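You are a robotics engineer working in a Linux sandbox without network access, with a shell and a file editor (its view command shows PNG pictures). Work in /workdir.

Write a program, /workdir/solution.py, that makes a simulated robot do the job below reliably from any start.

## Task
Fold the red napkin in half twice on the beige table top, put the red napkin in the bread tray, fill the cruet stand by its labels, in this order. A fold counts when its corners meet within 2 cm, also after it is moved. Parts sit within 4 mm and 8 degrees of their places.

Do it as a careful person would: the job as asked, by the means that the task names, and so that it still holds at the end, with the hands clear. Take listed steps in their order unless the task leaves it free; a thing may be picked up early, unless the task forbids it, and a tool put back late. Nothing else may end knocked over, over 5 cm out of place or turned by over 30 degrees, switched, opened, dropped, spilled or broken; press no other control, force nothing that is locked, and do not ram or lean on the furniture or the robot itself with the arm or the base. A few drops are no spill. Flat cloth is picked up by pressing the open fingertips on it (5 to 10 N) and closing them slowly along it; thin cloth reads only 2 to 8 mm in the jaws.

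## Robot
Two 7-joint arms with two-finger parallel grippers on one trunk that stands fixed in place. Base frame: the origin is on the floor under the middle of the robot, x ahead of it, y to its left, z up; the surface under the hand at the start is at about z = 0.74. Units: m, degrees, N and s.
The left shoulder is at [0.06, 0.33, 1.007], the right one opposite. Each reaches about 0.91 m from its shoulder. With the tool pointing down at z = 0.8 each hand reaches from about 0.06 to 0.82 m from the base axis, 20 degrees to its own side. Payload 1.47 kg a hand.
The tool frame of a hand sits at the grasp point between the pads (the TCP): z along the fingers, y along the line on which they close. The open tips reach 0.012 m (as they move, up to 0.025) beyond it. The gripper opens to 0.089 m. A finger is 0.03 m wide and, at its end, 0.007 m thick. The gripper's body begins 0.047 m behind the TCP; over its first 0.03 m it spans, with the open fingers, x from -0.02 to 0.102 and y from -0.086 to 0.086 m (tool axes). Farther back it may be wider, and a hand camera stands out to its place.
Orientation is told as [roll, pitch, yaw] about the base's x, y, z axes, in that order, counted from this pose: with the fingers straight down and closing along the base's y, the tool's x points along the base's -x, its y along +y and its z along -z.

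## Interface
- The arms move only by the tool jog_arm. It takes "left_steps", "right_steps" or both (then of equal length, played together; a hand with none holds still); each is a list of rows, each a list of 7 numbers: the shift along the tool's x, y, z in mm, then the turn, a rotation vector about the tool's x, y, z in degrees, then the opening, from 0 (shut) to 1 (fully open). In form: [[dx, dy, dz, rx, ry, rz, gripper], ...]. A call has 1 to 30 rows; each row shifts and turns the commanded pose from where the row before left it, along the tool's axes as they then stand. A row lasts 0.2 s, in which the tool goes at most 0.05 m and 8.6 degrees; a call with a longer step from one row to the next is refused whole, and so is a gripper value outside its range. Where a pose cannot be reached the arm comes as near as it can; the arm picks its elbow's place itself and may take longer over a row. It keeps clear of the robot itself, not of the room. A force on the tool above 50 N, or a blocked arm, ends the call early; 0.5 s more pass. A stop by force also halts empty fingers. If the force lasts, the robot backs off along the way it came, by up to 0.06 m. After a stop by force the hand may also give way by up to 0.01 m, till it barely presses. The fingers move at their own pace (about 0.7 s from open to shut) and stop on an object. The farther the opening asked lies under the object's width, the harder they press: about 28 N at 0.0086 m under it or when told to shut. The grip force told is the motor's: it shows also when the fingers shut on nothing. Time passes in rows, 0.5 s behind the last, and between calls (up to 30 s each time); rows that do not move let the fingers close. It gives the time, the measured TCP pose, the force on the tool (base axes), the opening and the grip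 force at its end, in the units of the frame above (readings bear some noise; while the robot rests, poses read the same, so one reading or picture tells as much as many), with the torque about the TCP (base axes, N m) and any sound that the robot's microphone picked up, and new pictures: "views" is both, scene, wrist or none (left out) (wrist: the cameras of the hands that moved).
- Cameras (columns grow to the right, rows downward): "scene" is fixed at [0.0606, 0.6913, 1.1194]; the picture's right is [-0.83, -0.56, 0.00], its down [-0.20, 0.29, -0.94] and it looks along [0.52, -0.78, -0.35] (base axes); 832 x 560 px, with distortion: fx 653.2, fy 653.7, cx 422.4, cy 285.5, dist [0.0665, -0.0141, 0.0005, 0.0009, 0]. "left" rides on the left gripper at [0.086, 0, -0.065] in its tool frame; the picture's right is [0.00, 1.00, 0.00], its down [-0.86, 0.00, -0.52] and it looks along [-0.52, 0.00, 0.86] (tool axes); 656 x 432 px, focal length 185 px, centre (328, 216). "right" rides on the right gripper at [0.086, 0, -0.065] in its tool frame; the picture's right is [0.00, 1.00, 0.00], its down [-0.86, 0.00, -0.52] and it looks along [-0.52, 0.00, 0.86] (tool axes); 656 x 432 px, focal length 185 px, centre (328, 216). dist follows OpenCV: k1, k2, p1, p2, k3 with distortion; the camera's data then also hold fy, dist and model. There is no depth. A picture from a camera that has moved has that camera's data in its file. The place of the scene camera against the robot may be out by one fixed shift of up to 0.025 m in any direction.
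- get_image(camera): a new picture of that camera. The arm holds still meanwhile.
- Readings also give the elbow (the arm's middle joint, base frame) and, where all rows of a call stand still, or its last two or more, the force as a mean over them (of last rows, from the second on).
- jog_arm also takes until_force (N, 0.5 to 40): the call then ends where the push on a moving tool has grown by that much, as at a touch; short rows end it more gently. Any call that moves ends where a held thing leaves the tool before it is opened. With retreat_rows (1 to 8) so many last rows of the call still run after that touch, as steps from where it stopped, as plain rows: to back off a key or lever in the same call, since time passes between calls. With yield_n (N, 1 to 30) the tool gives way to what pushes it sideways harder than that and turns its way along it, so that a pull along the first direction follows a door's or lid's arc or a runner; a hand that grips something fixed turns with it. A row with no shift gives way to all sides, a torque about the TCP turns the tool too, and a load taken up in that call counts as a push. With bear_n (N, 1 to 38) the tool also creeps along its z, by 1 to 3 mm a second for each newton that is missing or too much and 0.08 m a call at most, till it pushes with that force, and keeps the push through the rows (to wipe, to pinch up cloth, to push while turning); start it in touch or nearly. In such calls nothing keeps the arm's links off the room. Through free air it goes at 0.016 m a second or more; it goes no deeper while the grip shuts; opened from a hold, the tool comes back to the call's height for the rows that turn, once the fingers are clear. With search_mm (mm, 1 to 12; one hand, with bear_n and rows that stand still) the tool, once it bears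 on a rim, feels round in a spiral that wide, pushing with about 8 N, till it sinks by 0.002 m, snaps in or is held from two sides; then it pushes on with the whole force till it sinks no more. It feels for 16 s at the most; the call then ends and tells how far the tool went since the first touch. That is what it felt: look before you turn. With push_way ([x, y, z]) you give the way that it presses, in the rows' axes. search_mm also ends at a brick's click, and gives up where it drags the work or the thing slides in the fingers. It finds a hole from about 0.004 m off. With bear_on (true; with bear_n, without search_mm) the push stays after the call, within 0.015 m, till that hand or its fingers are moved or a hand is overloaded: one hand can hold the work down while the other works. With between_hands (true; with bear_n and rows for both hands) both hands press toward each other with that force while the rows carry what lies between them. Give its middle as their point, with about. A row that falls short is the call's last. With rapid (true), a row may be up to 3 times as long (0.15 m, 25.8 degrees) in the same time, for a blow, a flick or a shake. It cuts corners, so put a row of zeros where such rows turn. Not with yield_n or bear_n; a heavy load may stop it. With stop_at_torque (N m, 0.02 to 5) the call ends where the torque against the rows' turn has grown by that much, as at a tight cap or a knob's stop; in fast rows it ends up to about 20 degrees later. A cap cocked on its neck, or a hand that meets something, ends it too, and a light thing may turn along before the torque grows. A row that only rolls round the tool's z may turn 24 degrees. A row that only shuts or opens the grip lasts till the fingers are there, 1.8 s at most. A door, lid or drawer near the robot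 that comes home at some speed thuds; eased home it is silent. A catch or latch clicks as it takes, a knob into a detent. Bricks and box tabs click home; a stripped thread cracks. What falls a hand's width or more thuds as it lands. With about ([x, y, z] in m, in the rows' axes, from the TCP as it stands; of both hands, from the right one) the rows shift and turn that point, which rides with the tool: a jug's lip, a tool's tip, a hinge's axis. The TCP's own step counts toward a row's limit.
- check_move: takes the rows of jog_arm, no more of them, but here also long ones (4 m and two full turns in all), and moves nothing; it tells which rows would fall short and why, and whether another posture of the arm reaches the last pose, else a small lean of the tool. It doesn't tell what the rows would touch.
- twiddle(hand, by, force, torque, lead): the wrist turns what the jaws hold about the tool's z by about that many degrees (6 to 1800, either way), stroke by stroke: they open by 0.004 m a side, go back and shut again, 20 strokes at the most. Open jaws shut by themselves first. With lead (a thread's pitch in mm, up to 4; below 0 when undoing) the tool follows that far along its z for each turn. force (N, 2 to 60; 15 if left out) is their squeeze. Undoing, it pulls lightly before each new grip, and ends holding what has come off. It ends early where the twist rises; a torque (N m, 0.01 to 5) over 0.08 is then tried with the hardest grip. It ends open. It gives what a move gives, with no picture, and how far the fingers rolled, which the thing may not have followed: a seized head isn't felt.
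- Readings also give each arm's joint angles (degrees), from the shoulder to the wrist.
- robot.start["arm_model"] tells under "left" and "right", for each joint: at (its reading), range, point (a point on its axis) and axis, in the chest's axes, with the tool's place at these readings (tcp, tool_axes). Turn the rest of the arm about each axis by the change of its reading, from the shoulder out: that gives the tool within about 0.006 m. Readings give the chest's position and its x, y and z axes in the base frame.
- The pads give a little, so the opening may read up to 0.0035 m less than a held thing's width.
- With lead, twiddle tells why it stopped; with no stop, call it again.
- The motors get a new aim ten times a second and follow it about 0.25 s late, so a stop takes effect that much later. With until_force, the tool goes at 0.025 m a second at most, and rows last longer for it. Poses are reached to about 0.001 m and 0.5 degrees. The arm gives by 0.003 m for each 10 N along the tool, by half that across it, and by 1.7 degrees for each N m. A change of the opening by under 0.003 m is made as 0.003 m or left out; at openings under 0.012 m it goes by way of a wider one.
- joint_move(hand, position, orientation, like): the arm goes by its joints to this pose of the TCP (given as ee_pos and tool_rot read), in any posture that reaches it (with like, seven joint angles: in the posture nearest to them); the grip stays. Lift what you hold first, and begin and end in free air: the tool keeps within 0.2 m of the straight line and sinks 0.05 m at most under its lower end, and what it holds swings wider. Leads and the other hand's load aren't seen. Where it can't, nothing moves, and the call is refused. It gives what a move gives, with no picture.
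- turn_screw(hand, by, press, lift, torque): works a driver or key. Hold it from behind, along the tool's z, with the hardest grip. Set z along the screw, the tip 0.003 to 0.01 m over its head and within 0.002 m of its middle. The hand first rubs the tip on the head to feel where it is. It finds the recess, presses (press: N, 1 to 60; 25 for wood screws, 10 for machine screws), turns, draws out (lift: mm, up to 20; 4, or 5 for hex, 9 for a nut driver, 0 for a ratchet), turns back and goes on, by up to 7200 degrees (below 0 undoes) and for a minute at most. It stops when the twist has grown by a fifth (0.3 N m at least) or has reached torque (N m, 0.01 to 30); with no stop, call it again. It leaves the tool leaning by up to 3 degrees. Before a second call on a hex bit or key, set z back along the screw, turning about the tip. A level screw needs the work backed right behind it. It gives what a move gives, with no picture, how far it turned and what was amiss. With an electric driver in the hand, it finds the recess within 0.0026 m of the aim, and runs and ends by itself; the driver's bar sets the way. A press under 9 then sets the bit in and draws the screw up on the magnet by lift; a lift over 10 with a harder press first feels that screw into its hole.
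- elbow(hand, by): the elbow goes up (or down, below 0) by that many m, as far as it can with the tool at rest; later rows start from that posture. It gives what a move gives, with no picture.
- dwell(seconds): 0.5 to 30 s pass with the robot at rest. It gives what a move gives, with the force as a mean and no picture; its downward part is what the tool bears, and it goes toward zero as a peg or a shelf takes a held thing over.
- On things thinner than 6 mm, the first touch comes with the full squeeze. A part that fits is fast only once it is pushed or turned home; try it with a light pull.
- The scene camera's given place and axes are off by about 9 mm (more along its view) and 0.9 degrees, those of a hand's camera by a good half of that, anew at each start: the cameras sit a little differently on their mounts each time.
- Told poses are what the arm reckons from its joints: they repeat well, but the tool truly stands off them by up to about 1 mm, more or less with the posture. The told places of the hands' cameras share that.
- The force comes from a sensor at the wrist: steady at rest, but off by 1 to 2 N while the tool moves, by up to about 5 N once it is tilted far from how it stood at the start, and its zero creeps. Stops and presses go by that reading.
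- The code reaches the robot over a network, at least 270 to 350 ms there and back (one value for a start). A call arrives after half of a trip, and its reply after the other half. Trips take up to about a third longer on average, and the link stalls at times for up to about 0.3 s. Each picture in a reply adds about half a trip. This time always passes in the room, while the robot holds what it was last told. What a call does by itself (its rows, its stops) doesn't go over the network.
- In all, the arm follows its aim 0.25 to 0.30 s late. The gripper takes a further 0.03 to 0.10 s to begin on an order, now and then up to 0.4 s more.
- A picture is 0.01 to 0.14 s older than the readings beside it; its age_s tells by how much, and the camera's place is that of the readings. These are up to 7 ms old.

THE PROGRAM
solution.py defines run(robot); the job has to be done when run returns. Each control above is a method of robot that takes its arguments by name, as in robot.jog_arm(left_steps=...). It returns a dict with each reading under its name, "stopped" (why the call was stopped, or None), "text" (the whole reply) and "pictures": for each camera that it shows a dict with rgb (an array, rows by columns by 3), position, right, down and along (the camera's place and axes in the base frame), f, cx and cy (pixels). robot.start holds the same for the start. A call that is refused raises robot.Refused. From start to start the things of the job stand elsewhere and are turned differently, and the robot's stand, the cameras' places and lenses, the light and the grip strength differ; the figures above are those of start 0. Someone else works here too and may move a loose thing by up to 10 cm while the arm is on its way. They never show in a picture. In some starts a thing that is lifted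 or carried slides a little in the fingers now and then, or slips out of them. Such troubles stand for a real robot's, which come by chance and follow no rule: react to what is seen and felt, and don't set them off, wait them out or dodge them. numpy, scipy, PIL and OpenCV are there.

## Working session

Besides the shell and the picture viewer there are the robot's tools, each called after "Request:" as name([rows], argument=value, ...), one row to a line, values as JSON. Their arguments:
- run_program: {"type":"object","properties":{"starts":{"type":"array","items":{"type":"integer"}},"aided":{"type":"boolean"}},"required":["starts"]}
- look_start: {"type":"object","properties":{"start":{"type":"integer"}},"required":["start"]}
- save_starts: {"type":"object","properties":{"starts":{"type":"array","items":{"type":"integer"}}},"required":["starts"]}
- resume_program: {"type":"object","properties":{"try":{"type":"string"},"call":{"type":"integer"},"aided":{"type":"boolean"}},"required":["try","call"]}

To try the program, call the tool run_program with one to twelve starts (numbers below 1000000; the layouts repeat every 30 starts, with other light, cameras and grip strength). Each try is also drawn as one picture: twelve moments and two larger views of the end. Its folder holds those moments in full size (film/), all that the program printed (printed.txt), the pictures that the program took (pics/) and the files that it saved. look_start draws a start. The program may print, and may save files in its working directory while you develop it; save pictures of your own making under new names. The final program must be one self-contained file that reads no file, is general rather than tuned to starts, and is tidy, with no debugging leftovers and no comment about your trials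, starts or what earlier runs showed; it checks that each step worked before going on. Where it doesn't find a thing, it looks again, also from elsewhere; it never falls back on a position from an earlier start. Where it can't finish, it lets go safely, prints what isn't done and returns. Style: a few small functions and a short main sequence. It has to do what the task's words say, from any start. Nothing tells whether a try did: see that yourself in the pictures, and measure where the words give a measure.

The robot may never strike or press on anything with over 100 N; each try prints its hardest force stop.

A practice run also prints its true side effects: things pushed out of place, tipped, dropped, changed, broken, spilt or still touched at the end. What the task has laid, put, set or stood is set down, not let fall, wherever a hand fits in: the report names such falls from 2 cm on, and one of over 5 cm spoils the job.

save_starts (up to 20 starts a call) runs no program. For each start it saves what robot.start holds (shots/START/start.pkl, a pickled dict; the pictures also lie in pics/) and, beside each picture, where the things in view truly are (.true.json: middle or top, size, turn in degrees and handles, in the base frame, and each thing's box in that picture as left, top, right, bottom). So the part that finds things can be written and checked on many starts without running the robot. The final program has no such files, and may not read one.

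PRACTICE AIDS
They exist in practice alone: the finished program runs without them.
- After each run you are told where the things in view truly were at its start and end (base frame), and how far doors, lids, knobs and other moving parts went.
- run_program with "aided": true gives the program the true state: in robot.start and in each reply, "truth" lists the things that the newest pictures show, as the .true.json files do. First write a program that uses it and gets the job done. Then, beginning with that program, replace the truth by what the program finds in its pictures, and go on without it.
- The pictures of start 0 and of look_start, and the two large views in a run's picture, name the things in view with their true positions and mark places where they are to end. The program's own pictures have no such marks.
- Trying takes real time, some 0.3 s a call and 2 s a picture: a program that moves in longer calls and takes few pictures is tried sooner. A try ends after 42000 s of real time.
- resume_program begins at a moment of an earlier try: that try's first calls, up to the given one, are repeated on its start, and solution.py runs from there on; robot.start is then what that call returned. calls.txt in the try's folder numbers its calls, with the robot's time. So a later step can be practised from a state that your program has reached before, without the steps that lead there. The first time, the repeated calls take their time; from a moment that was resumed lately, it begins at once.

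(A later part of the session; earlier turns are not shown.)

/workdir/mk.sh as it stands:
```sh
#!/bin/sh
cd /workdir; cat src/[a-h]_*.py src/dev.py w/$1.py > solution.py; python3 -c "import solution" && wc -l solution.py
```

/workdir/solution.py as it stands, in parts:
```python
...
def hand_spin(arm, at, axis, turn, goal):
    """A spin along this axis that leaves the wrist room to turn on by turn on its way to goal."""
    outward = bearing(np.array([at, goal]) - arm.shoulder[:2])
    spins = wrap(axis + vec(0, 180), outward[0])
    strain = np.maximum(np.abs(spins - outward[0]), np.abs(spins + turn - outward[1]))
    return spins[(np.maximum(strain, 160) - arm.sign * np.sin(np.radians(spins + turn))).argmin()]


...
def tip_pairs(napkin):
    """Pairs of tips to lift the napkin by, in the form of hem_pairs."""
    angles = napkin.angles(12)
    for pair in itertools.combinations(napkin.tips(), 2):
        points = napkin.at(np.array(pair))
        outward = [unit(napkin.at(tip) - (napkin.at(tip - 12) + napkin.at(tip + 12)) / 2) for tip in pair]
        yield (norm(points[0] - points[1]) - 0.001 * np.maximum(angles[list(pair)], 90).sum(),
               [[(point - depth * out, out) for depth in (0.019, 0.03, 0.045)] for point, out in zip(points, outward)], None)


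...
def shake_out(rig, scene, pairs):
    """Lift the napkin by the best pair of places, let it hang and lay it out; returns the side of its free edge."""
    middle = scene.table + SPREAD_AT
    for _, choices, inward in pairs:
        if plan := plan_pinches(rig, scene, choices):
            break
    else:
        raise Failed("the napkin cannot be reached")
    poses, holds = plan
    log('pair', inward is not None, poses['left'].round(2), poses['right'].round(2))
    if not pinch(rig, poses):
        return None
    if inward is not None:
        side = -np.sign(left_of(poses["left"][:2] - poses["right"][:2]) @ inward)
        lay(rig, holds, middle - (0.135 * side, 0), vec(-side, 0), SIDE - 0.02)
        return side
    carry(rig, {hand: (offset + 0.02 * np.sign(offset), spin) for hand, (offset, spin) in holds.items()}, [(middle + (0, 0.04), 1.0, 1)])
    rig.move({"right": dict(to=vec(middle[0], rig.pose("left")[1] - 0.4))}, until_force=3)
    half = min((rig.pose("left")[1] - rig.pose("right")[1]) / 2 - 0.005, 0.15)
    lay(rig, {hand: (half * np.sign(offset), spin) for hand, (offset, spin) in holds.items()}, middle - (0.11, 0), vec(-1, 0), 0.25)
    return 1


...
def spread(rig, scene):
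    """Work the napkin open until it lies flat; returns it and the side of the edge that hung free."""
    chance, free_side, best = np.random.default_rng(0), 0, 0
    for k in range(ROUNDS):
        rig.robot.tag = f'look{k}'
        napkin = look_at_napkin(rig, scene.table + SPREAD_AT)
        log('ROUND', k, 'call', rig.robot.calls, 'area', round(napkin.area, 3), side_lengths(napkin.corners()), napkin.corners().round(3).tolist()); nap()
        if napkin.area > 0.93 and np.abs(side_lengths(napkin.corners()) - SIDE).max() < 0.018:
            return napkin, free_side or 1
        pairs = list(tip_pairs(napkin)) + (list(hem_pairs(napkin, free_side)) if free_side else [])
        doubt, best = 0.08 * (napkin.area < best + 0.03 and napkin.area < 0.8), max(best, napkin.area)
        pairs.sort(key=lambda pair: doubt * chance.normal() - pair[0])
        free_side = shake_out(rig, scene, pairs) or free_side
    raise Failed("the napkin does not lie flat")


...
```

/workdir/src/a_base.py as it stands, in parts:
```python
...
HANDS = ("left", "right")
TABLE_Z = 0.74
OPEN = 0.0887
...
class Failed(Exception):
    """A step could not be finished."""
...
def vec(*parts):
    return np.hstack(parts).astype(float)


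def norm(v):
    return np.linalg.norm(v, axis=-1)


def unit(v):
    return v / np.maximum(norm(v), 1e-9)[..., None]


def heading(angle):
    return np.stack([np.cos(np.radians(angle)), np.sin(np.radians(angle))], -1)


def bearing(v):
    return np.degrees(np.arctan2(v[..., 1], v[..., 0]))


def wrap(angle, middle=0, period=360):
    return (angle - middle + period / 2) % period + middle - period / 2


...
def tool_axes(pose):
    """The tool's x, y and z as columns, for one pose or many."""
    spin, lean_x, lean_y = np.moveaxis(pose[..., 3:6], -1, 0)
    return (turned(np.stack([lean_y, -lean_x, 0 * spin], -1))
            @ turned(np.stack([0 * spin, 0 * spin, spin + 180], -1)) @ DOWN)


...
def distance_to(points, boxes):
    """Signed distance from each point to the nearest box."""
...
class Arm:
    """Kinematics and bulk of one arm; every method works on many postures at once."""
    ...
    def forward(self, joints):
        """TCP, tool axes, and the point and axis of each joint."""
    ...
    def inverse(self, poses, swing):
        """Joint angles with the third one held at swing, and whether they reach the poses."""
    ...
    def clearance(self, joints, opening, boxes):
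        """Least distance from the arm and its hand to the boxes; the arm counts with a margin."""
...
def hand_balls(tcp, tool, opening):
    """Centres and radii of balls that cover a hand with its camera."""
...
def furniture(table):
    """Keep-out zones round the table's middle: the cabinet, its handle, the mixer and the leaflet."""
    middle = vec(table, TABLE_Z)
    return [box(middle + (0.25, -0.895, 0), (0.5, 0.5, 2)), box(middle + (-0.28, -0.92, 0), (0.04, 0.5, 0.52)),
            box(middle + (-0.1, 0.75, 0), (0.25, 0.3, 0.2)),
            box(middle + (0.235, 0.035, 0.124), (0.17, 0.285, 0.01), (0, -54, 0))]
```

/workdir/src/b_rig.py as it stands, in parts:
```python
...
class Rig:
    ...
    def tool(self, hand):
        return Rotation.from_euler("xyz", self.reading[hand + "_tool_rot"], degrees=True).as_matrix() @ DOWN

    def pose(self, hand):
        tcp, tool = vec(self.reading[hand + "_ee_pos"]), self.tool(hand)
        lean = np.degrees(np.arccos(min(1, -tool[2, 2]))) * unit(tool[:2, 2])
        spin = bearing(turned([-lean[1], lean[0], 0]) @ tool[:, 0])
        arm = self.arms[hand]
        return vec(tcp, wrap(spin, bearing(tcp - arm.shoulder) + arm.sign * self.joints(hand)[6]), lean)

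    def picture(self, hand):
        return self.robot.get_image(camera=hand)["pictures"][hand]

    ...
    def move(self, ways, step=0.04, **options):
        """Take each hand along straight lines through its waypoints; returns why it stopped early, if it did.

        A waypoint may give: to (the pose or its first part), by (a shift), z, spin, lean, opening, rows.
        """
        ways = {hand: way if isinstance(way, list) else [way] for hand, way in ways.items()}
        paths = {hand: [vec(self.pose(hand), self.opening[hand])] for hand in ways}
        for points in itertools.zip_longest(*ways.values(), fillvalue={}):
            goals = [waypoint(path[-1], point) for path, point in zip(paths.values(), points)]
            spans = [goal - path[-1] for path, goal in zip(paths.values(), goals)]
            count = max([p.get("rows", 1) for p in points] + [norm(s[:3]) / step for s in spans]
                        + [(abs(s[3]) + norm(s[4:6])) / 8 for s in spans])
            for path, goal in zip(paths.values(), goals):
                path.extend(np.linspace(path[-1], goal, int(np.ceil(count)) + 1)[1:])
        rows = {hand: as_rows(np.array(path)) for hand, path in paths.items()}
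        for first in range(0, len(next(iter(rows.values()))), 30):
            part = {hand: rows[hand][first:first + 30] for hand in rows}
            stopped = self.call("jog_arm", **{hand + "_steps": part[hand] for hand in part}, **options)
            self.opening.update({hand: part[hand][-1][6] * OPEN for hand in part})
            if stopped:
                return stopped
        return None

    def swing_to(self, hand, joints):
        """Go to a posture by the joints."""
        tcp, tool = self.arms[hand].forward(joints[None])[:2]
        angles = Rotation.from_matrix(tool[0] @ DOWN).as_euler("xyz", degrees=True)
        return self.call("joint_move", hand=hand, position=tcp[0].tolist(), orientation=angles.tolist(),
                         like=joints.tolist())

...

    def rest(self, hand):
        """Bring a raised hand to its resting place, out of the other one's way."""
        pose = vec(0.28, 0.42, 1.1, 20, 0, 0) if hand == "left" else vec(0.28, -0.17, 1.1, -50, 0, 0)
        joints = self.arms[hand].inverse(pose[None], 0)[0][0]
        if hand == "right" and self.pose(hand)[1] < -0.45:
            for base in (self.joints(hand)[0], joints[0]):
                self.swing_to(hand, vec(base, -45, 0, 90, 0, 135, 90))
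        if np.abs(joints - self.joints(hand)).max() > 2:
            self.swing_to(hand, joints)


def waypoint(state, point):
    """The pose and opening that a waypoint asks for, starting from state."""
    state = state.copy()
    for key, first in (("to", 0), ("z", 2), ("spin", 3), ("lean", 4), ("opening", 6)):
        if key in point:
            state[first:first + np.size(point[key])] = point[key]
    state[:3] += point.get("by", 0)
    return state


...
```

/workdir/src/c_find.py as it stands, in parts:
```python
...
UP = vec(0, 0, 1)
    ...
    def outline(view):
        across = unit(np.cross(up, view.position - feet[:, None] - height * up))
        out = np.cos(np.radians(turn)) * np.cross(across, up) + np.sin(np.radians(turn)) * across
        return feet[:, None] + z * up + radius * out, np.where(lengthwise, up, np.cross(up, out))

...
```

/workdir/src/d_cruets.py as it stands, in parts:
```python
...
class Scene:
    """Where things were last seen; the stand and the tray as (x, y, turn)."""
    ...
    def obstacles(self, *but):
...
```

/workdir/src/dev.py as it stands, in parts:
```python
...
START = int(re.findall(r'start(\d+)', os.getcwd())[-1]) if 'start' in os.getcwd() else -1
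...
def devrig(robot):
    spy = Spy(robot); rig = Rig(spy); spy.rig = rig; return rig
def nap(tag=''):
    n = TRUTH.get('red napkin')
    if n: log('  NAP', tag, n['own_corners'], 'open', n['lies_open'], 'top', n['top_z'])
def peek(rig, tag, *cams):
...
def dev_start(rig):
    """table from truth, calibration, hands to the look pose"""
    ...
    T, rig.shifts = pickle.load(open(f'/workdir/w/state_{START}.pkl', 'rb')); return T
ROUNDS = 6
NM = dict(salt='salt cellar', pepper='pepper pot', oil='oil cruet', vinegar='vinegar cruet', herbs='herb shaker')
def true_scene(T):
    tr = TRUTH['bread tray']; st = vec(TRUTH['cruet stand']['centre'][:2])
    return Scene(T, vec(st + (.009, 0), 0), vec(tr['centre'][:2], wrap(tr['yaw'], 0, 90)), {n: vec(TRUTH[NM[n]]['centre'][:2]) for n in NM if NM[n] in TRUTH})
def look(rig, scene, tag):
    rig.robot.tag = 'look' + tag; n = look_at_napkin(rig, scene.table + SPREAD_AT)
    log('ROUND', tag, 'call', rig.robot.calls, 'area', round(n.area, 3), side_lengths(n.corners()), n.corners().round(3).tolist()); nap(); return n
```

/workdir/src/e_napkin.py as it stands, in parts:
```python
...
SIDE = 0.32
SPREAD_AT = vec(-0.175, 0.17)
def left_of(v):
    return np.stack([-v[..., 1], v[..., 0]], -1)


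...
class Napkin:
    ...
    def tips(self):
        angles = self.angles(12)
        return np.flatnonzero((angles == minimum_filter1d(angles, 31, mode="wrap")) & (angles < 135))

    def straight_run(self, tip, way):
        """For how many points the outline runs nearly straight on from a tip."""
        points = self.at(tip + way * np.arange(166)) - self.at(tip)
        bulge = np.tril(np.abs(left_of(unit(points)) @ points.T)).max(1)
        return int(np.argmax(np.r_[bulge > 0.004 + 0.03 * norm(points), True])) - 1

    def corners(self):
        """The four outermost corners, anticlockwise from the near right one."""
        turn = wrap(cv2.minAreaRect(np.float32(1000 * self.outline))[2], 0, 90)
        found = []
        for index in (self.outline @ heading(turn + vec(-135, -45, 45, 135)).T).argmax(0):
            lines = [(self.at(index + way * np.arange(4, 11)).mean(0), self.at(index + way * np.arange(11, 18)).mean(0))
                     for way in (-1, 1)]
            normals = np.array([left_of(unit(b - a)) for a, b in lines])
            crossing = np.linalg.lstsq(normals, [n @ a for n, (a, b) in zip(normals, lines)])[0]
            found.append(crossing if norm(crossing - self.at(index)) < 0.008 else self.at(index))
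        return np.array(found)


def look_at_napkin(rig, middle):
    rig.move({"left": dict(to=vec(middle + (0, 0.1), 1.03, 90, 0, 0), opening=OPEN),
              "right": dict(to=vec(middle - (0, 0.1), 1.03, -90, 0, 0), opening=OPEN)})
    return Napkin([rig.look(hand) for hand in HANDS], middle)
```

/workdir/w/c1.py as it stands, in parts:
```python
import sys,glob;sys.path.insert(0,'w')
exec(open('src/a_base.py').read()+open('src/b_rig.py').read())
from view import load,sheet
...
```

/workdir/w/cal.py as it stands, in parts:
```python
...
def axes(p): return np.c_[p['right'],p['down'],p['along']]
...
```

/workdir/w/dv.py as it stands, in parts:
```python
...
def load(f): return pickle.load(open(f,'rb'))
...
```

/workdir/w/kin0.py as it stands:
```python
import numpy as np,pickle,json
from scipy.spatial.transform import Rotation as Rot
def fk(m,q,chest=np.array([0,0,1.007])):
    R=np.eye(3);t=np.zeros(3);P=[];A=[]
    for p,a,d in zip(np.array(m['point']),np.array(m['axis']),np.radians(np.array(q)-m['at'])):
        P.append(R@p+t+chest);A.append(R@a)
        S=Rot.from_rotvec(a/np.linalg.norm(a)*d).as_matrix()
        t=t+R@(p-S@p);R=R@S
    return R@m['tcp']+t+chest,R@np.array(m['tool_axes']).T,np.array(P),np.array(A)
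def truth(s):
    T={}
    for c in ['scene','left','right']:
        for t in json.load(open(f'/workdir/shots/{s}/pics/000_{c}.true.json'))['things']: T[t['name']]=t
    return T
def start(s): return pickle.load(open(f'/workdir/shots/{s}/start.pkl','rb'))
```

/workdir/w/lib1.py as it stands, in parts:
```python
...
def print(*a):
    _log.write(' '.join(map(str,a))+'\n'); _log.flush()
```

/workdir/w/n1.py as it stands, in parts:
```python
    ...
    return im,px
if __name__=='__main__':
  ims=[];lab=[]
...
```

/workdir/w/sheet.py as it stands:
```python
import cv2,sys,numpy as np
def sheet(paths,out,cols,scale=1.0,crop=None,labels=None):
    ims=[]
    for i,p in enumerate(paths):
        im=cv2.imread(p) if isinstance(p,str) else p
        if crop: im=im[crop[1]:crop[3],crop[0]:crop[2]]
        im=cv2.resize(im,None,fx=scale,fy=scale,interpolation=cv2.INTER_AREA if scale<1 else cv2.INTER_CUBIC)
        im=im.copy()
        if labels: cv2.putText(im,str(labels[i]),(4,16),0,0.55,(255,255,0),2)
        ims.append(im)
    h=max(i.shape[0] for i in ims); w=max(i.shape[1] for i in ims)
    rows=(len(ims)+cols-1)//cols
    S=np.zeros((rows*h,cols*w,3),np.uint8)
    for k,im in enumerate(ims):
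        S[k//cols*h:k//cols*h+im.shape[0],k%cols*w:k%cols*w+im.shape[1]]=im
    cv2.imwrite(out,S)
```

View /workdir/w/a.jpg

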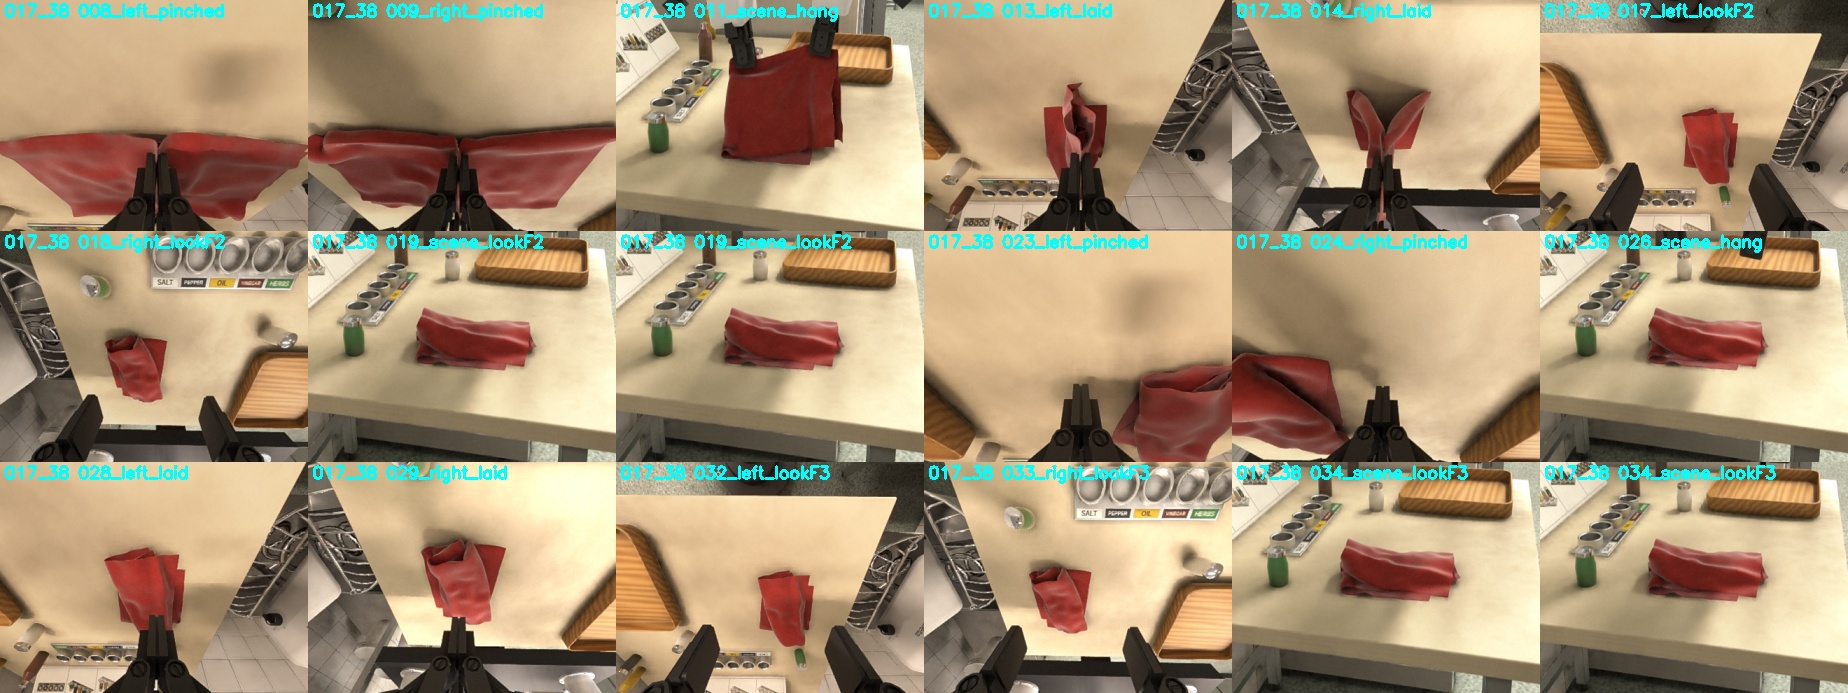

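```bash
cd /workdir && cat > w/k3.py <<'P'
exec(open('w/dv.py').read())
st=pickle.load(open('shots/0/start.pkl','rb')); arms={h:Arm(st,h) for h in HANDS}
def links(arm,pose,swing=0):
    q,ok=arm.inverse(pose[None],swing); tcp,tool,points,axes=arm.forward(q)
    elbow,wrist=points[:,3],points[:,5]; knee=wrist-axes[:,4]*((wrist-elbow)*axes[:,4]).sum(1,keepdims=True)
    spine=np.stack([elbow,.5*(elbow+knee),knee,.7*knee+.3*wrist,.4*knee+.6*wrist,wrist],1)
    L=np.concatenate([spine,spine-.08*axes[:,[3,3,3,3,5,5]],points[:,6:]],1)[0]
    return L,ok[0]
def cl(mid,z,ac,span,lean):
    B=[links(a,vec(mid+a.sign*span/2*heading(ac),z,bearing(mid-a.shoulder[:2]),-a.sign*lean*heading(ac))) for a in arms.values()]
    return f"{norm(B[0][0][:,None]-B[1][0]).min():.3f}{'' if B[0][1] and B[1][1] else 'x'}"
print('meet',cl(vec(.5,.118),.77,180,.12,0),'ok',cl(vec(.5,.118),.77,180,.12,10),'short?',cl(vec(.49,.15),.9,180,.122,9),'ok',cl(vec(.485,.12),.86,90,.11,0))
for ac in (0,15,30,165,180):
    print(ac,[cl(vec(x,y),z,ac,.288,0) for x in (.385,.535) for y in (.02,.35) for z in (.77,.93)])
for ac in (70,90,110):
    print(ac,[cl(vec(x,y),z,ac,.125,5) for x,y in ((.3,.12),(.3,.27),(.6,.12),(.6,.27),(.28,-.2),(.55,-.25)) for z in (.77,.95)])
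P
python3 w/k3.py; head -3 runs/017_start38/calls.txt
```

```text
meet 0.120 ok 0.172 short? 0.165x ok 0.110
0 ['0.165', '0.165', '0.144', '0.087x', '0.159', '0.129', '0.137x', '0.104x']
15 ['0.202', '0.202', '0.161', '0.109', '0.197', '0.163', '0.144x', '0.116x']
30 ['0.206', '0.206', '0.191', '0.148', '0.203', '0.203', '0.182', '0.128x']
165 ['0.263', '0.263', '0.241x', '0.257x', '0.254', '0.225', '0.234x', '0.237x']
180 ['0.251', '0.234', '0.205x', '0.244x', '0.212', '0.173x', '0.211x', '0.215x']
70 ['0.147', '0.151', '0.120', '0.124', '0.137', '0.140', '0.125x', '0.143x', '0.141x', '0.151', '0.144', '0.162x']
90 ['0.151', '0.151', '0.135', '0.142', '0.141', '0.148', '0.144x', '0.159x', '0.148x', '0.151', '0.151', '0.151x']
110 ['0.151', '0.151', '0.145x', '0.151', '0.151', '0.151', '0.154x', '0.173x', '0.151', '0.151', '0.151', '0.151']
1 5.8 s joint_move
2 6.3 s get_image
3 11.9 s joint_move
```

```bash
cd /workdir && cp src/f_cloth.py w/f_cloth_old.py && python3 - <<'P'
f='src/b_rig.py'; s=open(f).read()
s=s.replace("""            if stopped:
                return stopped
        return None
""","""            if stopped:
                return stopped
            slack = 0.03 if "bear_n" in options else 0.008
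            if any(norm(self.pose(hand)[:3] - paths[hand][first + len(part[hand])][:3]) > slack for hand in part):
                log('SHORT', [(h, self.pose(h), paths[h][-1]) for h in part])
                return "fell short"
        return None
""")
open(f,'w').write(s)
P
cat > src/f_cloth.py <<'P'


# ---------------------------------------------------------------- handling the napkin
# A hold is (offset, spin, lean): a hand's place, spin and lean along the line that the hands share.

FINGERTIP, PINCH_WIDTH, PINCH_Z, LAYER = 0.024, 0.04, 0.767, 0.0015
FOLD_AT, FOLD_LINE = vec(-0.185, 0.15), 25


def in_reach(arm, pose, level=False):
    """The pose with the least further lean about the fingertips that the arm needs; level keeps both equally low."""
    way = heading(pose[3]) if level else unit(pose[:2] - arm.shoulder[:2])
    poses = np.tile(pose, (13, 1))
    poses[:, 4:] += np.outer([0, 8, -8, 15, -15, 22, -22, 30, -30, 38, -38, 45, -45], way)
    poses[:, :3] -= FINGERTIP * (tool_axes(poses)[..., 2] + UP)
    reached = arm.inverse(poses, 0)[1]
    return poses[reached.argmax()] if reached.any() else None if level else poses[0]


def hold_poses(rig, holds, place, z, line, level=False):
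    return {hand: in_reach(rig.arms[hand], vec(place + offset * heading(line), z, line + spin, lean * heading(line)), level)
            for hand, (offset, spin, lean) in holds.items()}


def hand_spin(arm, at, axis, turn, goal):
    """A spin along this axis that leaves the wrist room to turn on by turn on its way to goal."""
    outward = bearing(np.array([at, goal]) - arm.shoulder[:2])
    spins = wrap(axis + vec(0, 180), outward[0])
    strain = np.maximum(np.abs(spins - outward[0]), np.abs(spins + turn - outward[1]))
    return spins[(np.maximum(strain, 160) - arm.sign * np.sin(np.radians(spins + turn))).argmin()]


def room_to_pinch(scene, pose):
    if pose is None or pose[0] < scene.table[0] - 0.36 or pose[1] > scene.table[1] + 0.345:
        return False
    balls, radii = hand_balls(pose[:3] - 0.005 * UP, tool_axes(pose), PINCH_WIDTH)
    return (distance_to(balls, scene.obstacles()) - radii).min() > 0.003


def hands_apart(poses):
    (left, radii), (right, _) = (hand_balls(pose[:3], tool_axes(pose), PINCH_WIDTH) for pose in poses.values())
    return (norm(left[:, None] - right) - radii[:, None] - radii).min() > 0.02


def pinch(rig, poses, opening=PINCH_WIDTH, force=7, least=0.0006):
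    """Pinch up the cloth at each hand's pose and lift it a little; lets go again unless all hands hold enough."""
    if any(pose is None for pose in poses.values()):
        return False
    if not rig.move({hand: [dict(to=pose + (0, 0, 0.08, 0, 0, 0), opening=opening), dict(to=pose, rows=3)]
                     for hand, pose in poses.items()}, step=0.048):
        rig.move({hand: dict(opening=0, rows=round(opening / 0.007)) for hand in poses}, bear_n=force)
        rig.move({hand: dict(by=(0, 0, 0.02)) for hand in poses})
        peek(rig, 'pinched', *(poses if force > 7 else ()))
        widths = vec(*map(rig.width, poses))
        if (least < widths).all() and (widths < 0.02).all():
            return True
        rig.move({hand: dict(by=(0, 0, -0.018)) for hand in poses})
    let_go(rig, poses)
    return False


def let_go(rig, hands, opening=PINCH_WIDTH):
    rig.move({hand: [dict(opening=opening, rows=4), {}, dict(by=(0, 0, 0.07), rows=2)] for hand in hands})


def carry(rig, holds, stops):
    """Take the held cloth through (place, height, line, rows) stops."""
    poses = [(hold_poses(rig, holds, place, z, line), rows) for place, z, line, rows in stops]
    return rig.move({hand: [dict(to=pose[hand], rows=rows) for pose, rows in poses] for hand in holds}, step=0.048)


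def lay(rig, holds, lines, end, side, length, floor=0.0, clear=0.025):
    """Lift cloth that will hang by this length, turn it from one line to the other, and lay it down as far as end.

    The hands move to the right of the line, or with side -1 to its left.
    """
    way, touch = side * heading(lines[1] - 90), TABLE_Z + 0.002 + floor + length
    start, here = end - (length - 0.01) * way, np.mean([rig.pose(hand)[:2] for hand in holds], 0)
    over, line = start - (0.03 if floor < 0.004 else 0) * way, lines[1]
    stops = [(here + share * (over - here), touch + clear - 0.1 * (1 - share) * (length > 0.2),
              lines[0] + share * (line - lines[0]), 3) for share in (0.2, 0.6, 1)]
    carry(rig, holds, stops + [(over, touch + clear, line, 3)])
    peek(rig, 'hang', 'scene')
    low = PINCH_Z + 0.002 + floor
    carry(rig, holds, [(start + 0.02 * way, touch - 0.012, line, 3),
                       (end - 0.02 * way, low + 0.012, line, round(length / 0.025)), (end, low, line, 2)])
    peek(rig, 'laid', *holds)
    let_go(rig, holds, PINCH_WIDTH if floor < 0.004 else 0.026)


def hem_pairs(napkin):
    """Straight stretches of the outline to lift the napkin by.

    Each comes as its ends on the outline, choices of (place, outward) near both ends, and the way inward.
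    """
    angles = napkin.angles(12)
    for tip, way in itertools.product(napkin.tips(), (-1, 1)):
        count = napkin.straight_run(tip, way)
        end = min(tip + way * np.arange(max(count - 20, 0), count + 1), key=lambda i: angles[i % len(angles)])
        along = napkin.at(end) - napkin.at(tip)
        if norm(along) > 0.17:
            inward = 0.021 * way * left_of(unit(along))
            yield (np.array([tip, end % len(angles)]),
                   [[(napkin.at(i + side * way * slide) + inward, -side * unit(along)) for slide in (7, 14, 21, 28)]
                    for i, side in ((tip, 1), (end, -1))], inward)


def tip_pairs(napkin):
    """Pairs of tips to lift the napkin by, in the form of hem_pairs."""
    for pair in itertools.combinations(napkin.tips(), 2):
        outward = [unit(napkin.at(tip) - (napkin.at(tip - 12) + napkin.at(tip + 12)) / 2) for tip in pair]
        yield (np.array(pair), [[(napkin.at(tip) - depth * out, out) for depth in (0.019, 0.03, 0.045)]
                                for tip, out in zip(pair, outward)], None)


def merit(napkin, pair, free_side):
    """How likely the pair is to be two neighbouring corners; the tip that hung lowest surely is one."""
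    points, angles = napkin.at(pair[0]), napkin.angles(12)[pair[0]]
    length, free = norm(points[0] - points[1]), free_side * (points - napkin.outline.mean(0))[:, 0]
    if pair[2] is None:
        return 1.5 * min(length, SIDE) + 2 * free.max() - 0.0015 * np.maximum(angles - 90, 0).sum() - (napkin.area > 0.7)
    blunt = np.minimum(np.abs(angles - 90), 60)
    if napkin.area > 0.85:
        return 6 * length + free.max() + 0.3 * free.min() - 0.004 * blunt.sum()
    return 0.3 + 1.5 * length + 2 * free.max() + 0.3 * free.min() - blunt @ (0.002, 0.001)


def plan_pinches(rig, scene, choices):
    """Poses for both hands at the first free choices, the line between them, and the holds along it."""
    spots = [next(((at, out) for at, out in end if room_to_pinch(scene, vec(at, PINCH_Z, bearing(out), 0, 0))), None)
             for end in choices]
    if None in spots:
        return None
    spots.sort(key=lambda spot: -spot[0] @ (0.2, 1))
    across = spots[0][0] - spots[1][0]
    line, poses, holds = wrap(bearing(across), 90), {}, {}
    for (hand, arm), (at, out) in zip(rig.arms.items(), spots):
        turn, offset = wrap(90 * arm.sign - bearing(out), 90 - line), arm.sign * (norm(across) / 2 + 0.003)
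        spin = hand_spin(arm, at, bearing(out), turn, scene.table + SPREAD_AT + (-0.15, offset))
        poses[hand], holds[hand] = in_reach(arm, vec(at, PINCH_Z, spin, 0, 0), level=True), (offset, spin + turn - 90, 0)
    if all(room_to_pinch(scene, pose) for pose in poses.values()) and hands_apart(poses):
        if hands_apart(hold_poses(rig, holds, scene.table + SPREAD_AT, 1, 90)):
            return poses, line, holds
    return None


def shake_out(rig, scene, pairs, turn_over):
    """Lift the napkin by the best pair of places, let it hang and lay it out; returns the side of its free edge."""
    middle = scene.table + SPREAD_AT
    for _, choices, inward in pairs:
        if plan := plan_pinches(rig, scene, choices):
            break
    else:
        raise Failed("the napkin cannot be reached")
    poses, line, holds = plan
    log('pair', inward is not None, turn_over, poses['left'].round(2), poses['right'].round(2))
    if not pinch(rig, poses):
        return None
    if inward is not None:
        side = np.sign(heading(line - 90) @ inward) * (-1 if turn_over else 1)
        lay(rig, holds, (line, 90), middle - (0.135 * side, 0), -side, SIDE - 0.02)
        return side
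    wider = {hand: (offset + 0.02 * np.sign(offset), spin, 0) for hand, (offset, spin, _) in holds.items()}
    carry(rig, wider, [(middle + (0, 0.04), 1.0, 90, 1)])
    rig.move({"right": dict(to=vec(middle[0], rig.pose("left")[1] - 0.37))}, until_force=2.5)
    half = min((rig.pose("left")[1] - rig.pose("right")[1]) / 2 - 0.005, 0.15)
    holds = {hand: (half * np.sign(offset), spin, 0) for hand, (offset, spin, _) in holds.items()}
    lay(rig, holds, (90, 90), middle - (0.11, 0), -1, 0.25)
    return 1


def line_holds(rig, ends, inset, turn=0, leans=(0, 0)):
    """Middle, bearing and holds for pinching along the line between two ends, each hand inset from its end."""
    left, right = sorted(ends, key=lambda end: -end @ (0.2, 1))
    line, holds = wrap(bearing(left - right), 90), {}
    for (hand, arm), end, lean in zip(rig.arms.items(), (left, right), leans):
        holds[hand] = (arm.sign * (norm(left - right) / 2 - inset), hand_spin(arm, end, line, turn, end) - line, lean)
    return (left + right) / 2, line, holds


def widened(holds, by):
    return {hand: (offset + by / 2 * np.sign(offset), spin, lean) for hand, (offset, spin, lean) in holds.items()}


def diagonals(corners):
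    return norm(corners[:2] - corners[2:])


def side_lengths(corners):
    return norm(np.roll(corners, -1, 0) - corners)


def pull_square(rig, corners, extra):
    """Stretch the shorter diagonal of a napkin that lies askew."""
    middle, line, holds = line_holds(rig, corners[diagonals(corners).argmin()::2], 0.035)
    if pinch(rig, hold_poses(rig, holds, middle, PINCH_Z, line, level=True)):
        pull = np.ptp(diagonals(corners)) / 2
        for by, z in ((pull + extra, PINCH_Z + 0.015), (pull, PINCH_Z + 0.002)):
            carry(rig, widened(holds, by), [(middle, z, line, 3)])
            peek(rig, 'pull'); nap()
        let_go(rig, holds)


def spread(rig, scene):
    """Work the napkin open until it lies flat and square; returns it and the side of the edge that hung free."""
    chance, free_side, best, nearly, pulls = np.random.default_rng(0), 0, 0, 0, 0
    for k in range(ROUNDS):
        rig.robot.tag = f'look{k}'
        napkin = look_at_napkin(rig, scene.table + SPREAD_AT)
        corners = napkin.corners()
        log('ROUND', k, 'call', rig.robot.calls, 'area', round(napkin.area, 3), side_lengths(corners), diagonals(corners)); nap()
        if napkin.area > 0.93 and np.abs(side_lengths(corners) - SIDE + 0.004).max() < 0.015:
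            if np.ptp(diagonals(corners)) < 0.012 or pulls > 1:
                return napkin, free_side or 1
            pull_square(rig, corners, 0.012 + 0.006 * pulls)
            pulls += 1
            continue
        pairs = list(tip_pairs(napkin)) + (list(hem_pairs(napkin)) if free_side else [])
        doubt, best = 0.08 * (napkin.area < best + 0.03 and napkin.area < 0.8), max(best, napkin.area)
        pairs.sort(key=lambda pair: doubt * chance.normal() - merit(napkin, pair, free_side))
        nearly += napkin.area > 0.88
        free_side = shake_out(rig, scene, pairs, napkin.area > 0.88 and nearly % 3 == 0) or free_side
    raise Failed("the napkin does not lie flat")


def first_fold(rig, scene, napkin, free_side):
    """Lift the flat napkin by both ends of its middle line and lay it down doubled, the free edge underneath."""
    corners = napkin.corners()
    across = unit(unit(corners[2] - corners[0]) + unit(corners[3] - corners[1]))
    ends = napkin.crossings(corners.mean(0) + 0.0035 * free_side * left_of(across), across)
    middle, line, holds = line_holds(rig, ends, 0.016, FOLD_LINE - bearing(across))
    if pinch(rig, hold_poses(rig, holds, middle, PINCH_Z, line, level=True)):
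        end = scene.table + FOLD_AT + 0.08 * free_side * heading(FOLD_LINE - 90)
        lay(rig, widened(holds, 0.004), (line, FOLD_LINE), end, free_side, SIDE / 2)


def second_fold(rig, scene, napkin, crease_side):
    """Lift both layers of the doubled napkin by its middle line and lay it down doubled again; returns the holds."""
    corners = napkin.corners()
    along = unit(corners[1] + corners[2] - corners[0] - corners[3])
    ends = napkin.crossings(corners.mean(0) + 0.005 * along, left_of(along))
    middle, line, holds = line_holds(rig, ends, 0.019, leans=(0, 10) if crease_side > 0 else (-10, 0))
    least = (0.0027, 0.0006) if crease_side > 0 else (0.0006, 0.0027)
    for opening in OPENINGS:
        if pinch(rig, hold_poses(rig, holds, middle, PINCH_Z + LAYER, line, level=True), opening, 10, least):
            end = scene.table + FOLD_AT - 0.07 * heading(line - 90)
            lay(rig, widened(holds, 0.003), (line, line), end, -1, SIDE / 2, LAYER)
            return end, line, holds
    return None


def put_in_tray(rig, scene, end, line, holds):
    """Lift the folded napkin by its crease and lay it in the tray."""
    if len(holds) == 1:
        holds, goal = {"right": (0, 0, 0)}, 90 + scene.tray[2]
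        rig.move({"left": dict(to=vec(scene.table + SPREAD_AT + (0, 0.2), 1.05))})
    else:
        goal = min(85 + scene.tray[2], 90)
    if pinch(rig, hold_poses(rig, holds, end, PINCH_Z + 3 * LAYER, line, level=True), 0.045, 10):
        lay(rig, holds, (line, goal), scene.tray[:2] + (0, 0.008) - 0.065 * heading(goal - 90), -1, SIDE / 2, 0.008, 0.06)
P
python3 - <<'P'
f='/workdir/src/e_napkin.py'; s=open(f).read()
s=s.replace('''        return np.array(found)
''','''        return np.array(found)

    def crossings(self, point, way):
        """The two ends of the napkin along a line."""
        near = (self.outline - point)[np.abs((self.outline - point) @ left_of(way)) < 0.012] @ way
        return point + np.outer([np.median(near[near > 0]), np.median(near[near < 0])], way)
''')
open(f,'w').write(s)
f='/workdir/src/dev.py'; s=open(f).read()
s=s.replace("ROUNDS = 6","ROUNDS = 8\nOPENINGS = (0.058, 0.075) if START % 60 < 30 else (0.07, 0.08)")
s=s.replace("""def look(rig, scene, tag):
    rig.robot.tag = 'look' + tag; n = look_at_napkin(rig, scene.table + SPREAD_AT)""","""def look(rig, scene, tag):
    rig.robot.tag = 'look' + tag; n = look_at_napkin(rig, scene.table + SPREAD_AT); rig.picture('scene')""")
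s=s.replace("""    if n: log('  NAP', tag, n['own_corners'], 'open', n['lies_open'], 'top', n['top_z'])""","""    if n:
        c = np.array(n['own_corners']); d = np.sort([norm(a - b) for a, b in itertools.combinations(c, 2)])
        log('  NAP', tag, n['own_corners'], 'top', n['top_z'], 'mm', (1000 * d).round().astype(int))""")
open(f,'w').write(s)
P
cat > w/x2.py <<'P'
def run(robot):
    rig=devrig(robot); spy=rig.robot
    try:
        T=dev_start(rig); sc=true_scene(T)
        n,side=spread(rig,sc)
        first_fold(rig,sc,n,side); n=look(rig,sc,'F1')
        if n.area>.62: return
        r=second_fold(rig,sc,n,side); n=look(rig,sc,'F2')
        if n.area>.36 or r is None: return
        end,line,holds=r
        put_in_tray(rig,sc,end,line,holds if START<90 else {'right':0})
        rig.move({'left':dict(to=vec(sc.tray[:2]+(0,.2),1.0),opening=OPEN),'right':dict(to=vec(sc.tray[:2],.97),spin=0,lean=(0,0),opening=OPEN)}); peek(rig,'tray','right','scene')
    except Exception: log(traceback.format_exc())
P
./mk.sh x2
cat > w/n5.py <<'P'
# dry run of the cloth steps with a kinematic stand-in
exec(open('w/dv.py').read())
def log(*a): print('   ',*a)
def peek(*a): pass
def nap(*a): pass
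OPENINGS=(.06,)
class Fake(Rig):
    def __init__(s,st):
        s.arms={h:Arm(st,h) for h in HANDS}; s.opening=dict.fromkeys(HANDS,OPEN); s.p={}; s.scene=None; s.bad=[]
    def pose(s,h): return s.p[h].copy()
    def width(s,h): return .004
    def move(s,ways,step=.04,**o):
        ways={h:w if isinstance(w,list) else [w] for h,w in ways.items()}
        for pts in itertools.zip_longest(*ways.values(),fillvalue={}):
            a=dict(s.p)
            for h,p in zip(ways,pts): s.p[h]=waypoint(vec(s.p[h],0),p)[:6]
            for f in (.5,1):
                P={h:a[h]+f*(s.p[h]-a[h]) for h in HANDS}
                for h in ways:
                    arm=s.arms[h]; q,ok=arm.inverse(P[h][None],0); c=arm.clearance(q,.04,furniture(s.scene.table))[0]
                    if not ok[0] or c<0: s.bad.append((h,P[h].round(2).tolist(),bool(ok[0]),round(float(c),3)))
                (l,r),(rr,_)=(hand_balls(P[h][:3],tool_axes(P[h]),.04) for h in HANDS); g=(norm(l[:,None]-rr)-r[:,None]-r).min()
                if g<.02: s.bad.append(('gap',round(float(g),3),P['left'].round(2).tolist(),P['right'].round(2).tolist()))
class Shape(Napkin):
    def __init__(s,c,a,b,turn):
        k=c+np.array([(-a,-b),(a,-b),(a,b),(-a,b),(-a,-b)])/2@np.array([heading(turn),heading(turn+90)])
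        s.outline=np.concatenate([np.linspace(p,q,int(norm(p-q)/.002),endpoint=False) for p,q in zip(k,k[1:])]); s.area=a*b/SIDE**2
if __name__=='__main__':
  st=load('shots/0/start.pkl')
  for T,tray in (((.66,-.05),(.44,-.25,0)),((.66,.05),(.427,-.15,-3)),((.61,-.05),(.39,-.221,11)),((.56,.1),(.32,-.08,0)),((.71,.1),(.55,-.13,0)),((.56,-.05),(.33,-.25,0))):
    for side in (1,-1):
        T=vec(T); sc=Scene(T,vec(T+(.061,.03),0),vec(tray),{}); rig=Fake(st); rig.scene=sc
        def home(): rig.p={h:vec(T+SPREAD_AT+(0,.1*a.sign),1.03,90*a.sign,0,0) for h,a in rig.arms.items()}
        def rep(t):
            if rig.bad: print(T,side,t,len(rig.bad),rig.bad[0])
            rig.bad=[]
        home(); first_fold(rig,sc,Shape(T+SPREAD_AT,.315,.315,0),side); rep('F1')
        home(); r=second_fold(rig,sc,Shape(T+FOLD_AT,.32,.152,FOLD_LINE),side); rep('F2')
        if r is None: print(T,side,'no F2'); continue
        home(); put_in_tray(rig,sc,*r); rep('tray2')
        if side>0:
            home(); put_in_tray(rig,sc,r[0],r[1],{'right':0}); rep('tray1')
            home(); pull_square(rig,Shape(T+SPREAD_AT,.315,.315,0).corners()+[(.01,.01),(0,0),(0,0),(0,0)],.012); rep('pullA')
            home(); pull_square(rig,Shape(T+SPREAD_AT,.315,.315,0).corners()-[(.01,.01),(0,0),(0,0),(0,0)],.012); rep('pullB')
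P
python3 w/n5.py
```

```text
920 solution.py
[ 0.66 -0.05] 1 tray2 6 ('right', [0.52, -0.31, 0.97, -95.0, 0.87, 9.96], True, -0.043)
[ 0.66 -0.05] -1 tray2 5 ('right', [0.52, -0.31, 0.97, -95.0, 0.0, 0.0], True, -0.011)
[0.66 0.05] 1 tray2 7 ('right', [0.49, -0.15, 0.97, -91.4, 0.24, 9.93], True, -0.017)
[0.66 0.05] -1 tray2 6 ('right', [0.5, -0.21, 0.97, -98.0, 0.0, 0.0], True, -0.029)
[ 0.61 -0.05] 1 tray2 5 ('right', [0.48, -0.27, 0.97, -90.0, 0.0, 10.0], True, -0.013)
[0.56 0.1 ] 1 tray2 17 ('right', [0.38, -0.02, 0.97, -83.0, -1.22, 9.93], True, -0.008)
[0.56 0.1 ] 1 tray1 15 ('right', [0.4, -0.07, 0.97, 90.0, 0.0, 0.0], True, -0.023)
[0.56 0.1 ] -1 tray2 23 ('gap', 0.02, [0.29, 0.27, 0.85, 115.0, -2.11, 4.53], [0.34, 0.17, 0.85, -65.0, 0.0, 0.0])
[0.71 0.1 ] 1 tray2 17 ('right', [0.57, -0.05, 0.97, -83.0, -1.22, 9.93], True, -0.005)
[0.71 0.1 ] 1 tray1 15 ('right', [0.64, -0.12, 0.97, 90.0, 0.0, 0.0], True, -0.039)
[0.71 0.1 ] -1 F2 1 ('right', [0.55, 0.18, 0.94, -77.5, -1.69, 3.63], False, 0.088)
[0.71 0.1 ] -1 tray2 16 ('right', [0.6, -0.12, 0.97, -89.0, 0.0, 0.0], True, -0.03)
[ 0.56 -0.05] 1 tray2 6 ('right', [0.41, -0.31, 0.97, -95.0, 0.87, 9.96], True, -0.042)
[ 0.56 -0.05] -1 tray2 6 ('right', [0.41, -0.31, 0.97, -95.0, 0.0, 0.0], True, -0.012)
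```

```bash
cd /workdir && cat > w/k4.py <<'P'
exec(open('w/n5.py').read().split("if __name__")[0]); exec(open('w/kin0.py').read())
st=start(0); arms={h:Arm(st,h) for h in HANDS}
L=[]
for s in range(30):
    t=truth(s)
    if 'bread tray' in t: L.append((s,vec(t['beige table top']['top'][:2]),vec(t['bread tray']['centre'][:2]),wrap(t['bread tray']['yaw'],0,90)))
for h,sw in (('left',0),('right',-20),('right',-40)):
  arm=arms[h]
  for d in (180,90,-90,0):
    R=[]
    for s,T,c,yaw in L:
        way=heading(d+yaw); cs=[];ls=[]
        for p,z in ((c-.085*way,.97),(c,.86),(c+.065*way,.777)):
            best=-1
            for spin in (d+yaw+90,d+yaw-90):
                out=bearing(p-arm.shoulder[:2]); pose=in_reach(arm,vec(p,z,wrap(spin,out),0,0)); q,ok=arm.inverse(pose[None],sw)
                if ok[0]: best=max(best,arm.clearance(q,.03,furniture(T))[0])
            cs.append(best); ls.append(norm(pose[4:]))
        R.append((min(cs),max(ls),ls[-1]))
    R=np.array(R); print(h,sw,d,'clear',np.sort(R[:,0])[[0,1,2,5,13]],'lean max/end',np.sort(R[:,1])[[-1,-3,-8]],np.sort(R[:,2])[[-1,-3,-8]])
P
python3 w/k4.py
```

```text
left 0 180 clear [0.077 0.104 0.109 0.117 0.131] lean max/end [30. 22. 15.] [0. 0. 0.]
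left 0 90 clear [0.044 0.05  0.053 0.059 0.072] lean max/end [30. 22. 15.] [0. 0. 0.]
left 0 -90 clear [0.052 0.055 0.059 0.065 0.081] lean max/end [22. 15.  8.] [22. 15.  8.]
left 0 0 clear [0.07  0.104 0.113 0.124 0.132] lean max/end [22.  8.  8.] [22.  8.  8.]
right -20 180 clear [-0.028 -0.015 -0.008  0.007  0.024] lean max/end [0. 0. 0.] [0. 0. 0.]
right -20 90 clear [-0.064 -0.063 -0.062 -0.037 -0.031] lean max/end [0. 0. 0.] [0. 0. 0.]
right -20 -90 clear [-0.04  -0.038 -0.034 -0.013 -0.003] lean max/end [0. 0. 0.] [0. 0. 0.]
right -20 0 clear [-0.029 -0.02  -0.015  0.011  0.03 ] lean max/end [0. 0. 0.] [0. 0. 0.]
right -40 180 clear [-0.041 -0.036 -0.033  0.007  0.023] lean max/end [0. 0. 0.] [0. 0. 0.]
right -40 90 clear [-0.073 -0.071 -0.07  -0.054 -0.04 ] lean max/end [0. 0. 0.] [0. 0. 0.]
right -40 -90 clear [-0.044 -0.034 -0.034 -0.012  0.003] lean max/end [0. 0. 0.] [0. 0. 0.]
right -40 0 clear [-0.085 -0.083 -0.072 -0.028  0.002] lean max/end [0. 0. 0.] [0. 0. 0.]
```

```bash
cd /workdir && cat > w/k4.py <<'P'
exec(open('w/dv.py').read()); exec(open('w/kin0.py').read())
st=start(0); arms={h:Arm(st,h) for h in HANDS}; arm=arms['right']
print(arm.limits.T)
for q in ([36,-45,0,90,0,135,90],[0,-45,0,90,0,135,90],[-90,-45,0,90,0,135,90],[-90,-45,0,135,0,90,90],[-60,-40,0,140,0,80,0],[-90,-30,0,140,0,70,0],[0,-40,0,140,0,80,0]):
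    q=vec(q)[None]; tcp,tool,p,a=arm.forward(q); print(q[0],'tcp',tcp[0],'z',tool[0][:,2],'elbow',p[0,3],'wrist',p[0,5],[round(float(arm.clearance(q,OPEN,furniture(vec(T)))[0]),3) for T in ((.56,.1),(.56,0),(.66,.1))])
print([(s,np.round(start(s)['right_ee_pos'],2).tolist(),np.round(truth(s)['beige table top']['top'][:2],2).tolist()) for s in range(30) if start(s)['right_ee_pos'][1]<-.3])
print(sorted(set(tuple(np.round(truth(s)['beige table top']['top'][:2],2).tolist()) for s in range(30))))
print(arm.inverse(vec(0.28, -0.17, 1.1, -50, 0, 0)[None],0))
P
python3 w/k4.py
```

```text
[[-169. -110. -169.    3. -169.  -89. -169.]
 [ 169.  112.  169.  175.  169.  172.  169.]]
[ 36. -45.   0.  90.   0. 135.  90.] tcp [ 0.135 -0.275  1.302] z [ 0.  0. -1.] elbow [-0.078 -0.43   1.251] wrist [ 0.074 -0.32   1.548] [0.085, 0.104, 0.16]
[  0. -45.   0.  90.   0. 135.  90.] tcp [ 0.153 -0.33   1.302] z [ 0. -0. -1.] elbow [-0.11  -0.33   1.251] wrist [ 0.077 -0.33   1.548] [0.039, 0.086, 0.127]
[-90. -45.   0.  90.   0. 135.  90.] tcp [ 0.06  -0.423  1.302] z [-0. -0. -1.] elbow [ 0.06  -0.16   1.251] wrist [ 0.06  -0.347  1.548] [0.165, 0.165, 0.257]
[-90. -45.   0. 135.   0.  90.  90.] tcp [ 0.06  -0.578  1.082] z [ 0. -0. -1.] elbow [ 0.06  -0.16   1.251] wrist [ 0.06  -0.502  1.329] [0.114, 0.114, 0.214]
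[-60. -40.   0. 140.   0.  80.   0.] tcp [ 0.199 -0.571  1.035] z [ 0. -0. -1.] elbow [-0.014 -0.202  1.265] wrist [ 0.161 -0.505  1.282] [-0.041, -0.041, 0.059]
[-90. -30.   0. 140.   0.  70.   0.] tcp [ 0.06  -0.653  0.996] z [ 0. -0. -1.] elbow [ 0.06  -0.229  1.287] wrist [ 0.06  -0.577  1.243] [0.094, 0.094, 0.194]
[  0. -40.   0. 140.   0.  80.   0.] tcp [ 0.339 -0.33   1.035] z [ 0.  0. -1.] elbow [-0.088 -0.33   1.265] wrist [ 0.263 -0.33   1.282] [-0.095, -0.042, -0.065]Traceback (most recent call last):
  File "/workdir/w/k4.py", line 6, in <module>
    print([(s,np.round(start(s)['right_ee_pos'],2).tolist(),np.round(truth(s)['beige table top']['top'][:2],2).tolist()) for s in range(30) if start(s)['right_ee_pos'][1]<-.3])
                                                                     ~~~~~~~~^^^^^^^^^^^^^^^^^^^
KeyError: 'beige table top'
```

```bash
cd /workdir && python3 - <<'P'
f='src/b_rig.py'; s=open(f).read()
a=s.index('    def rest(self'); b=s.index('def waypoint')
s=s[:a]+'''    def rest(self, hand):
        """Bring a raised hand to its resting place, out of the other one's way; the right arm folds up first."""
        if hand == "left":
            postures = self.arms[hand].inverse(vec(0.28, 0.42, 1.1, 20, 0, 0)[None], 0)[0]
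        else:
            postures = [vec(base, -45, 0, 90, 0, 135, 90) for base in (min(self.joints(hand)[0], 30), 30)]
        for joints in postures:
            if np.abs(joints - self.joints(hand)).max() > 3:
                self.swing_to(hand, joints)


'''+s[b:]
open(f,'w').write(s)
f='src/f_cloth.py'; s=open(f).read()
a=s.index('def put_in_tray')
s=s[:a]+'''def put_in_tray(rig, scene, end, line):
    """Lift the folded napkin by the middle of its crease and lay it in the tray."""
    rig.rest("right")
    holds, goal = {"left": (0, -180, 0)}, 180 + scene.tray[2]
    if pinch(rig, hold_poses(rig, holds, end + CREASE * heading(line - 90), PINCH_Z + 3 * LAYER, line, level=True), TRAY_OPEN, 10):
        lay(rig, holds, (line, goal), scene.tray[:2] - 0.065 * heading(goal - 90), -1, SIDE / 2, 0.008, 0.05)
'''
s=s.replace("return end, line, holds","return end, line")
open(f,'w').write(s)
f='src/dev.py'; s=open(f).read()
s=s.replace("ROUNDS = 8\n","ROUNDS = 8\nCREASE, TRAY_OPEN = 0.0, 0.05\n")
open(f,'w').write(s)
s=open('w/x2.py').read()
a=s.index("        end,line,holds=r"); b=s.index("    except")
s=s[:a]+"""        put_in_tray(rig,sc,*r)
        rig.move({'left':dict(to=vec(sc.tray[:2]+(-.04,0),.93),opening=OPEN)}); peek(rig,'tray','left','scene')
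"""+s[b:]
open('w/x2.py','w').write(s)
s=open('w/n5.py').read()
s=s.replace("OPENINGS=(.06,)","OPENINGS=(.06,);CREASE,TRAY_OPEN=0,.05").replace("    def width(s,h)","    def rest(s,h): s.p[h]=vec(.135,-.275,1.3,0,0,0)\n    def width(s,h)").replace("            home(); put_in_tray(rig,sc,r[0],r[1],{'right':0}); rep('tray1')\n","")
open('w/n5.py','w').write(s)
P
python3 w/n5.py; ./mk.sh x2
```

```text
[0.71 0.1 ] 1 tray2 1 ('left', [0.55, -0.2, 0.85, 0.0, 0.0, 0.0], False, 0.034)
[0.71 0.1 ] -1 F2 1 ('right', [0.55, 0.18, 0.94, -77.5, -1.69, 3.63], False, 0.088)
[0.71 0.1 ] -1 tray2 1 ('left', [0.55, -0.2, 0.85, 0.0, 0.0, 0.0], False, 0.034)
917 solution.py
```

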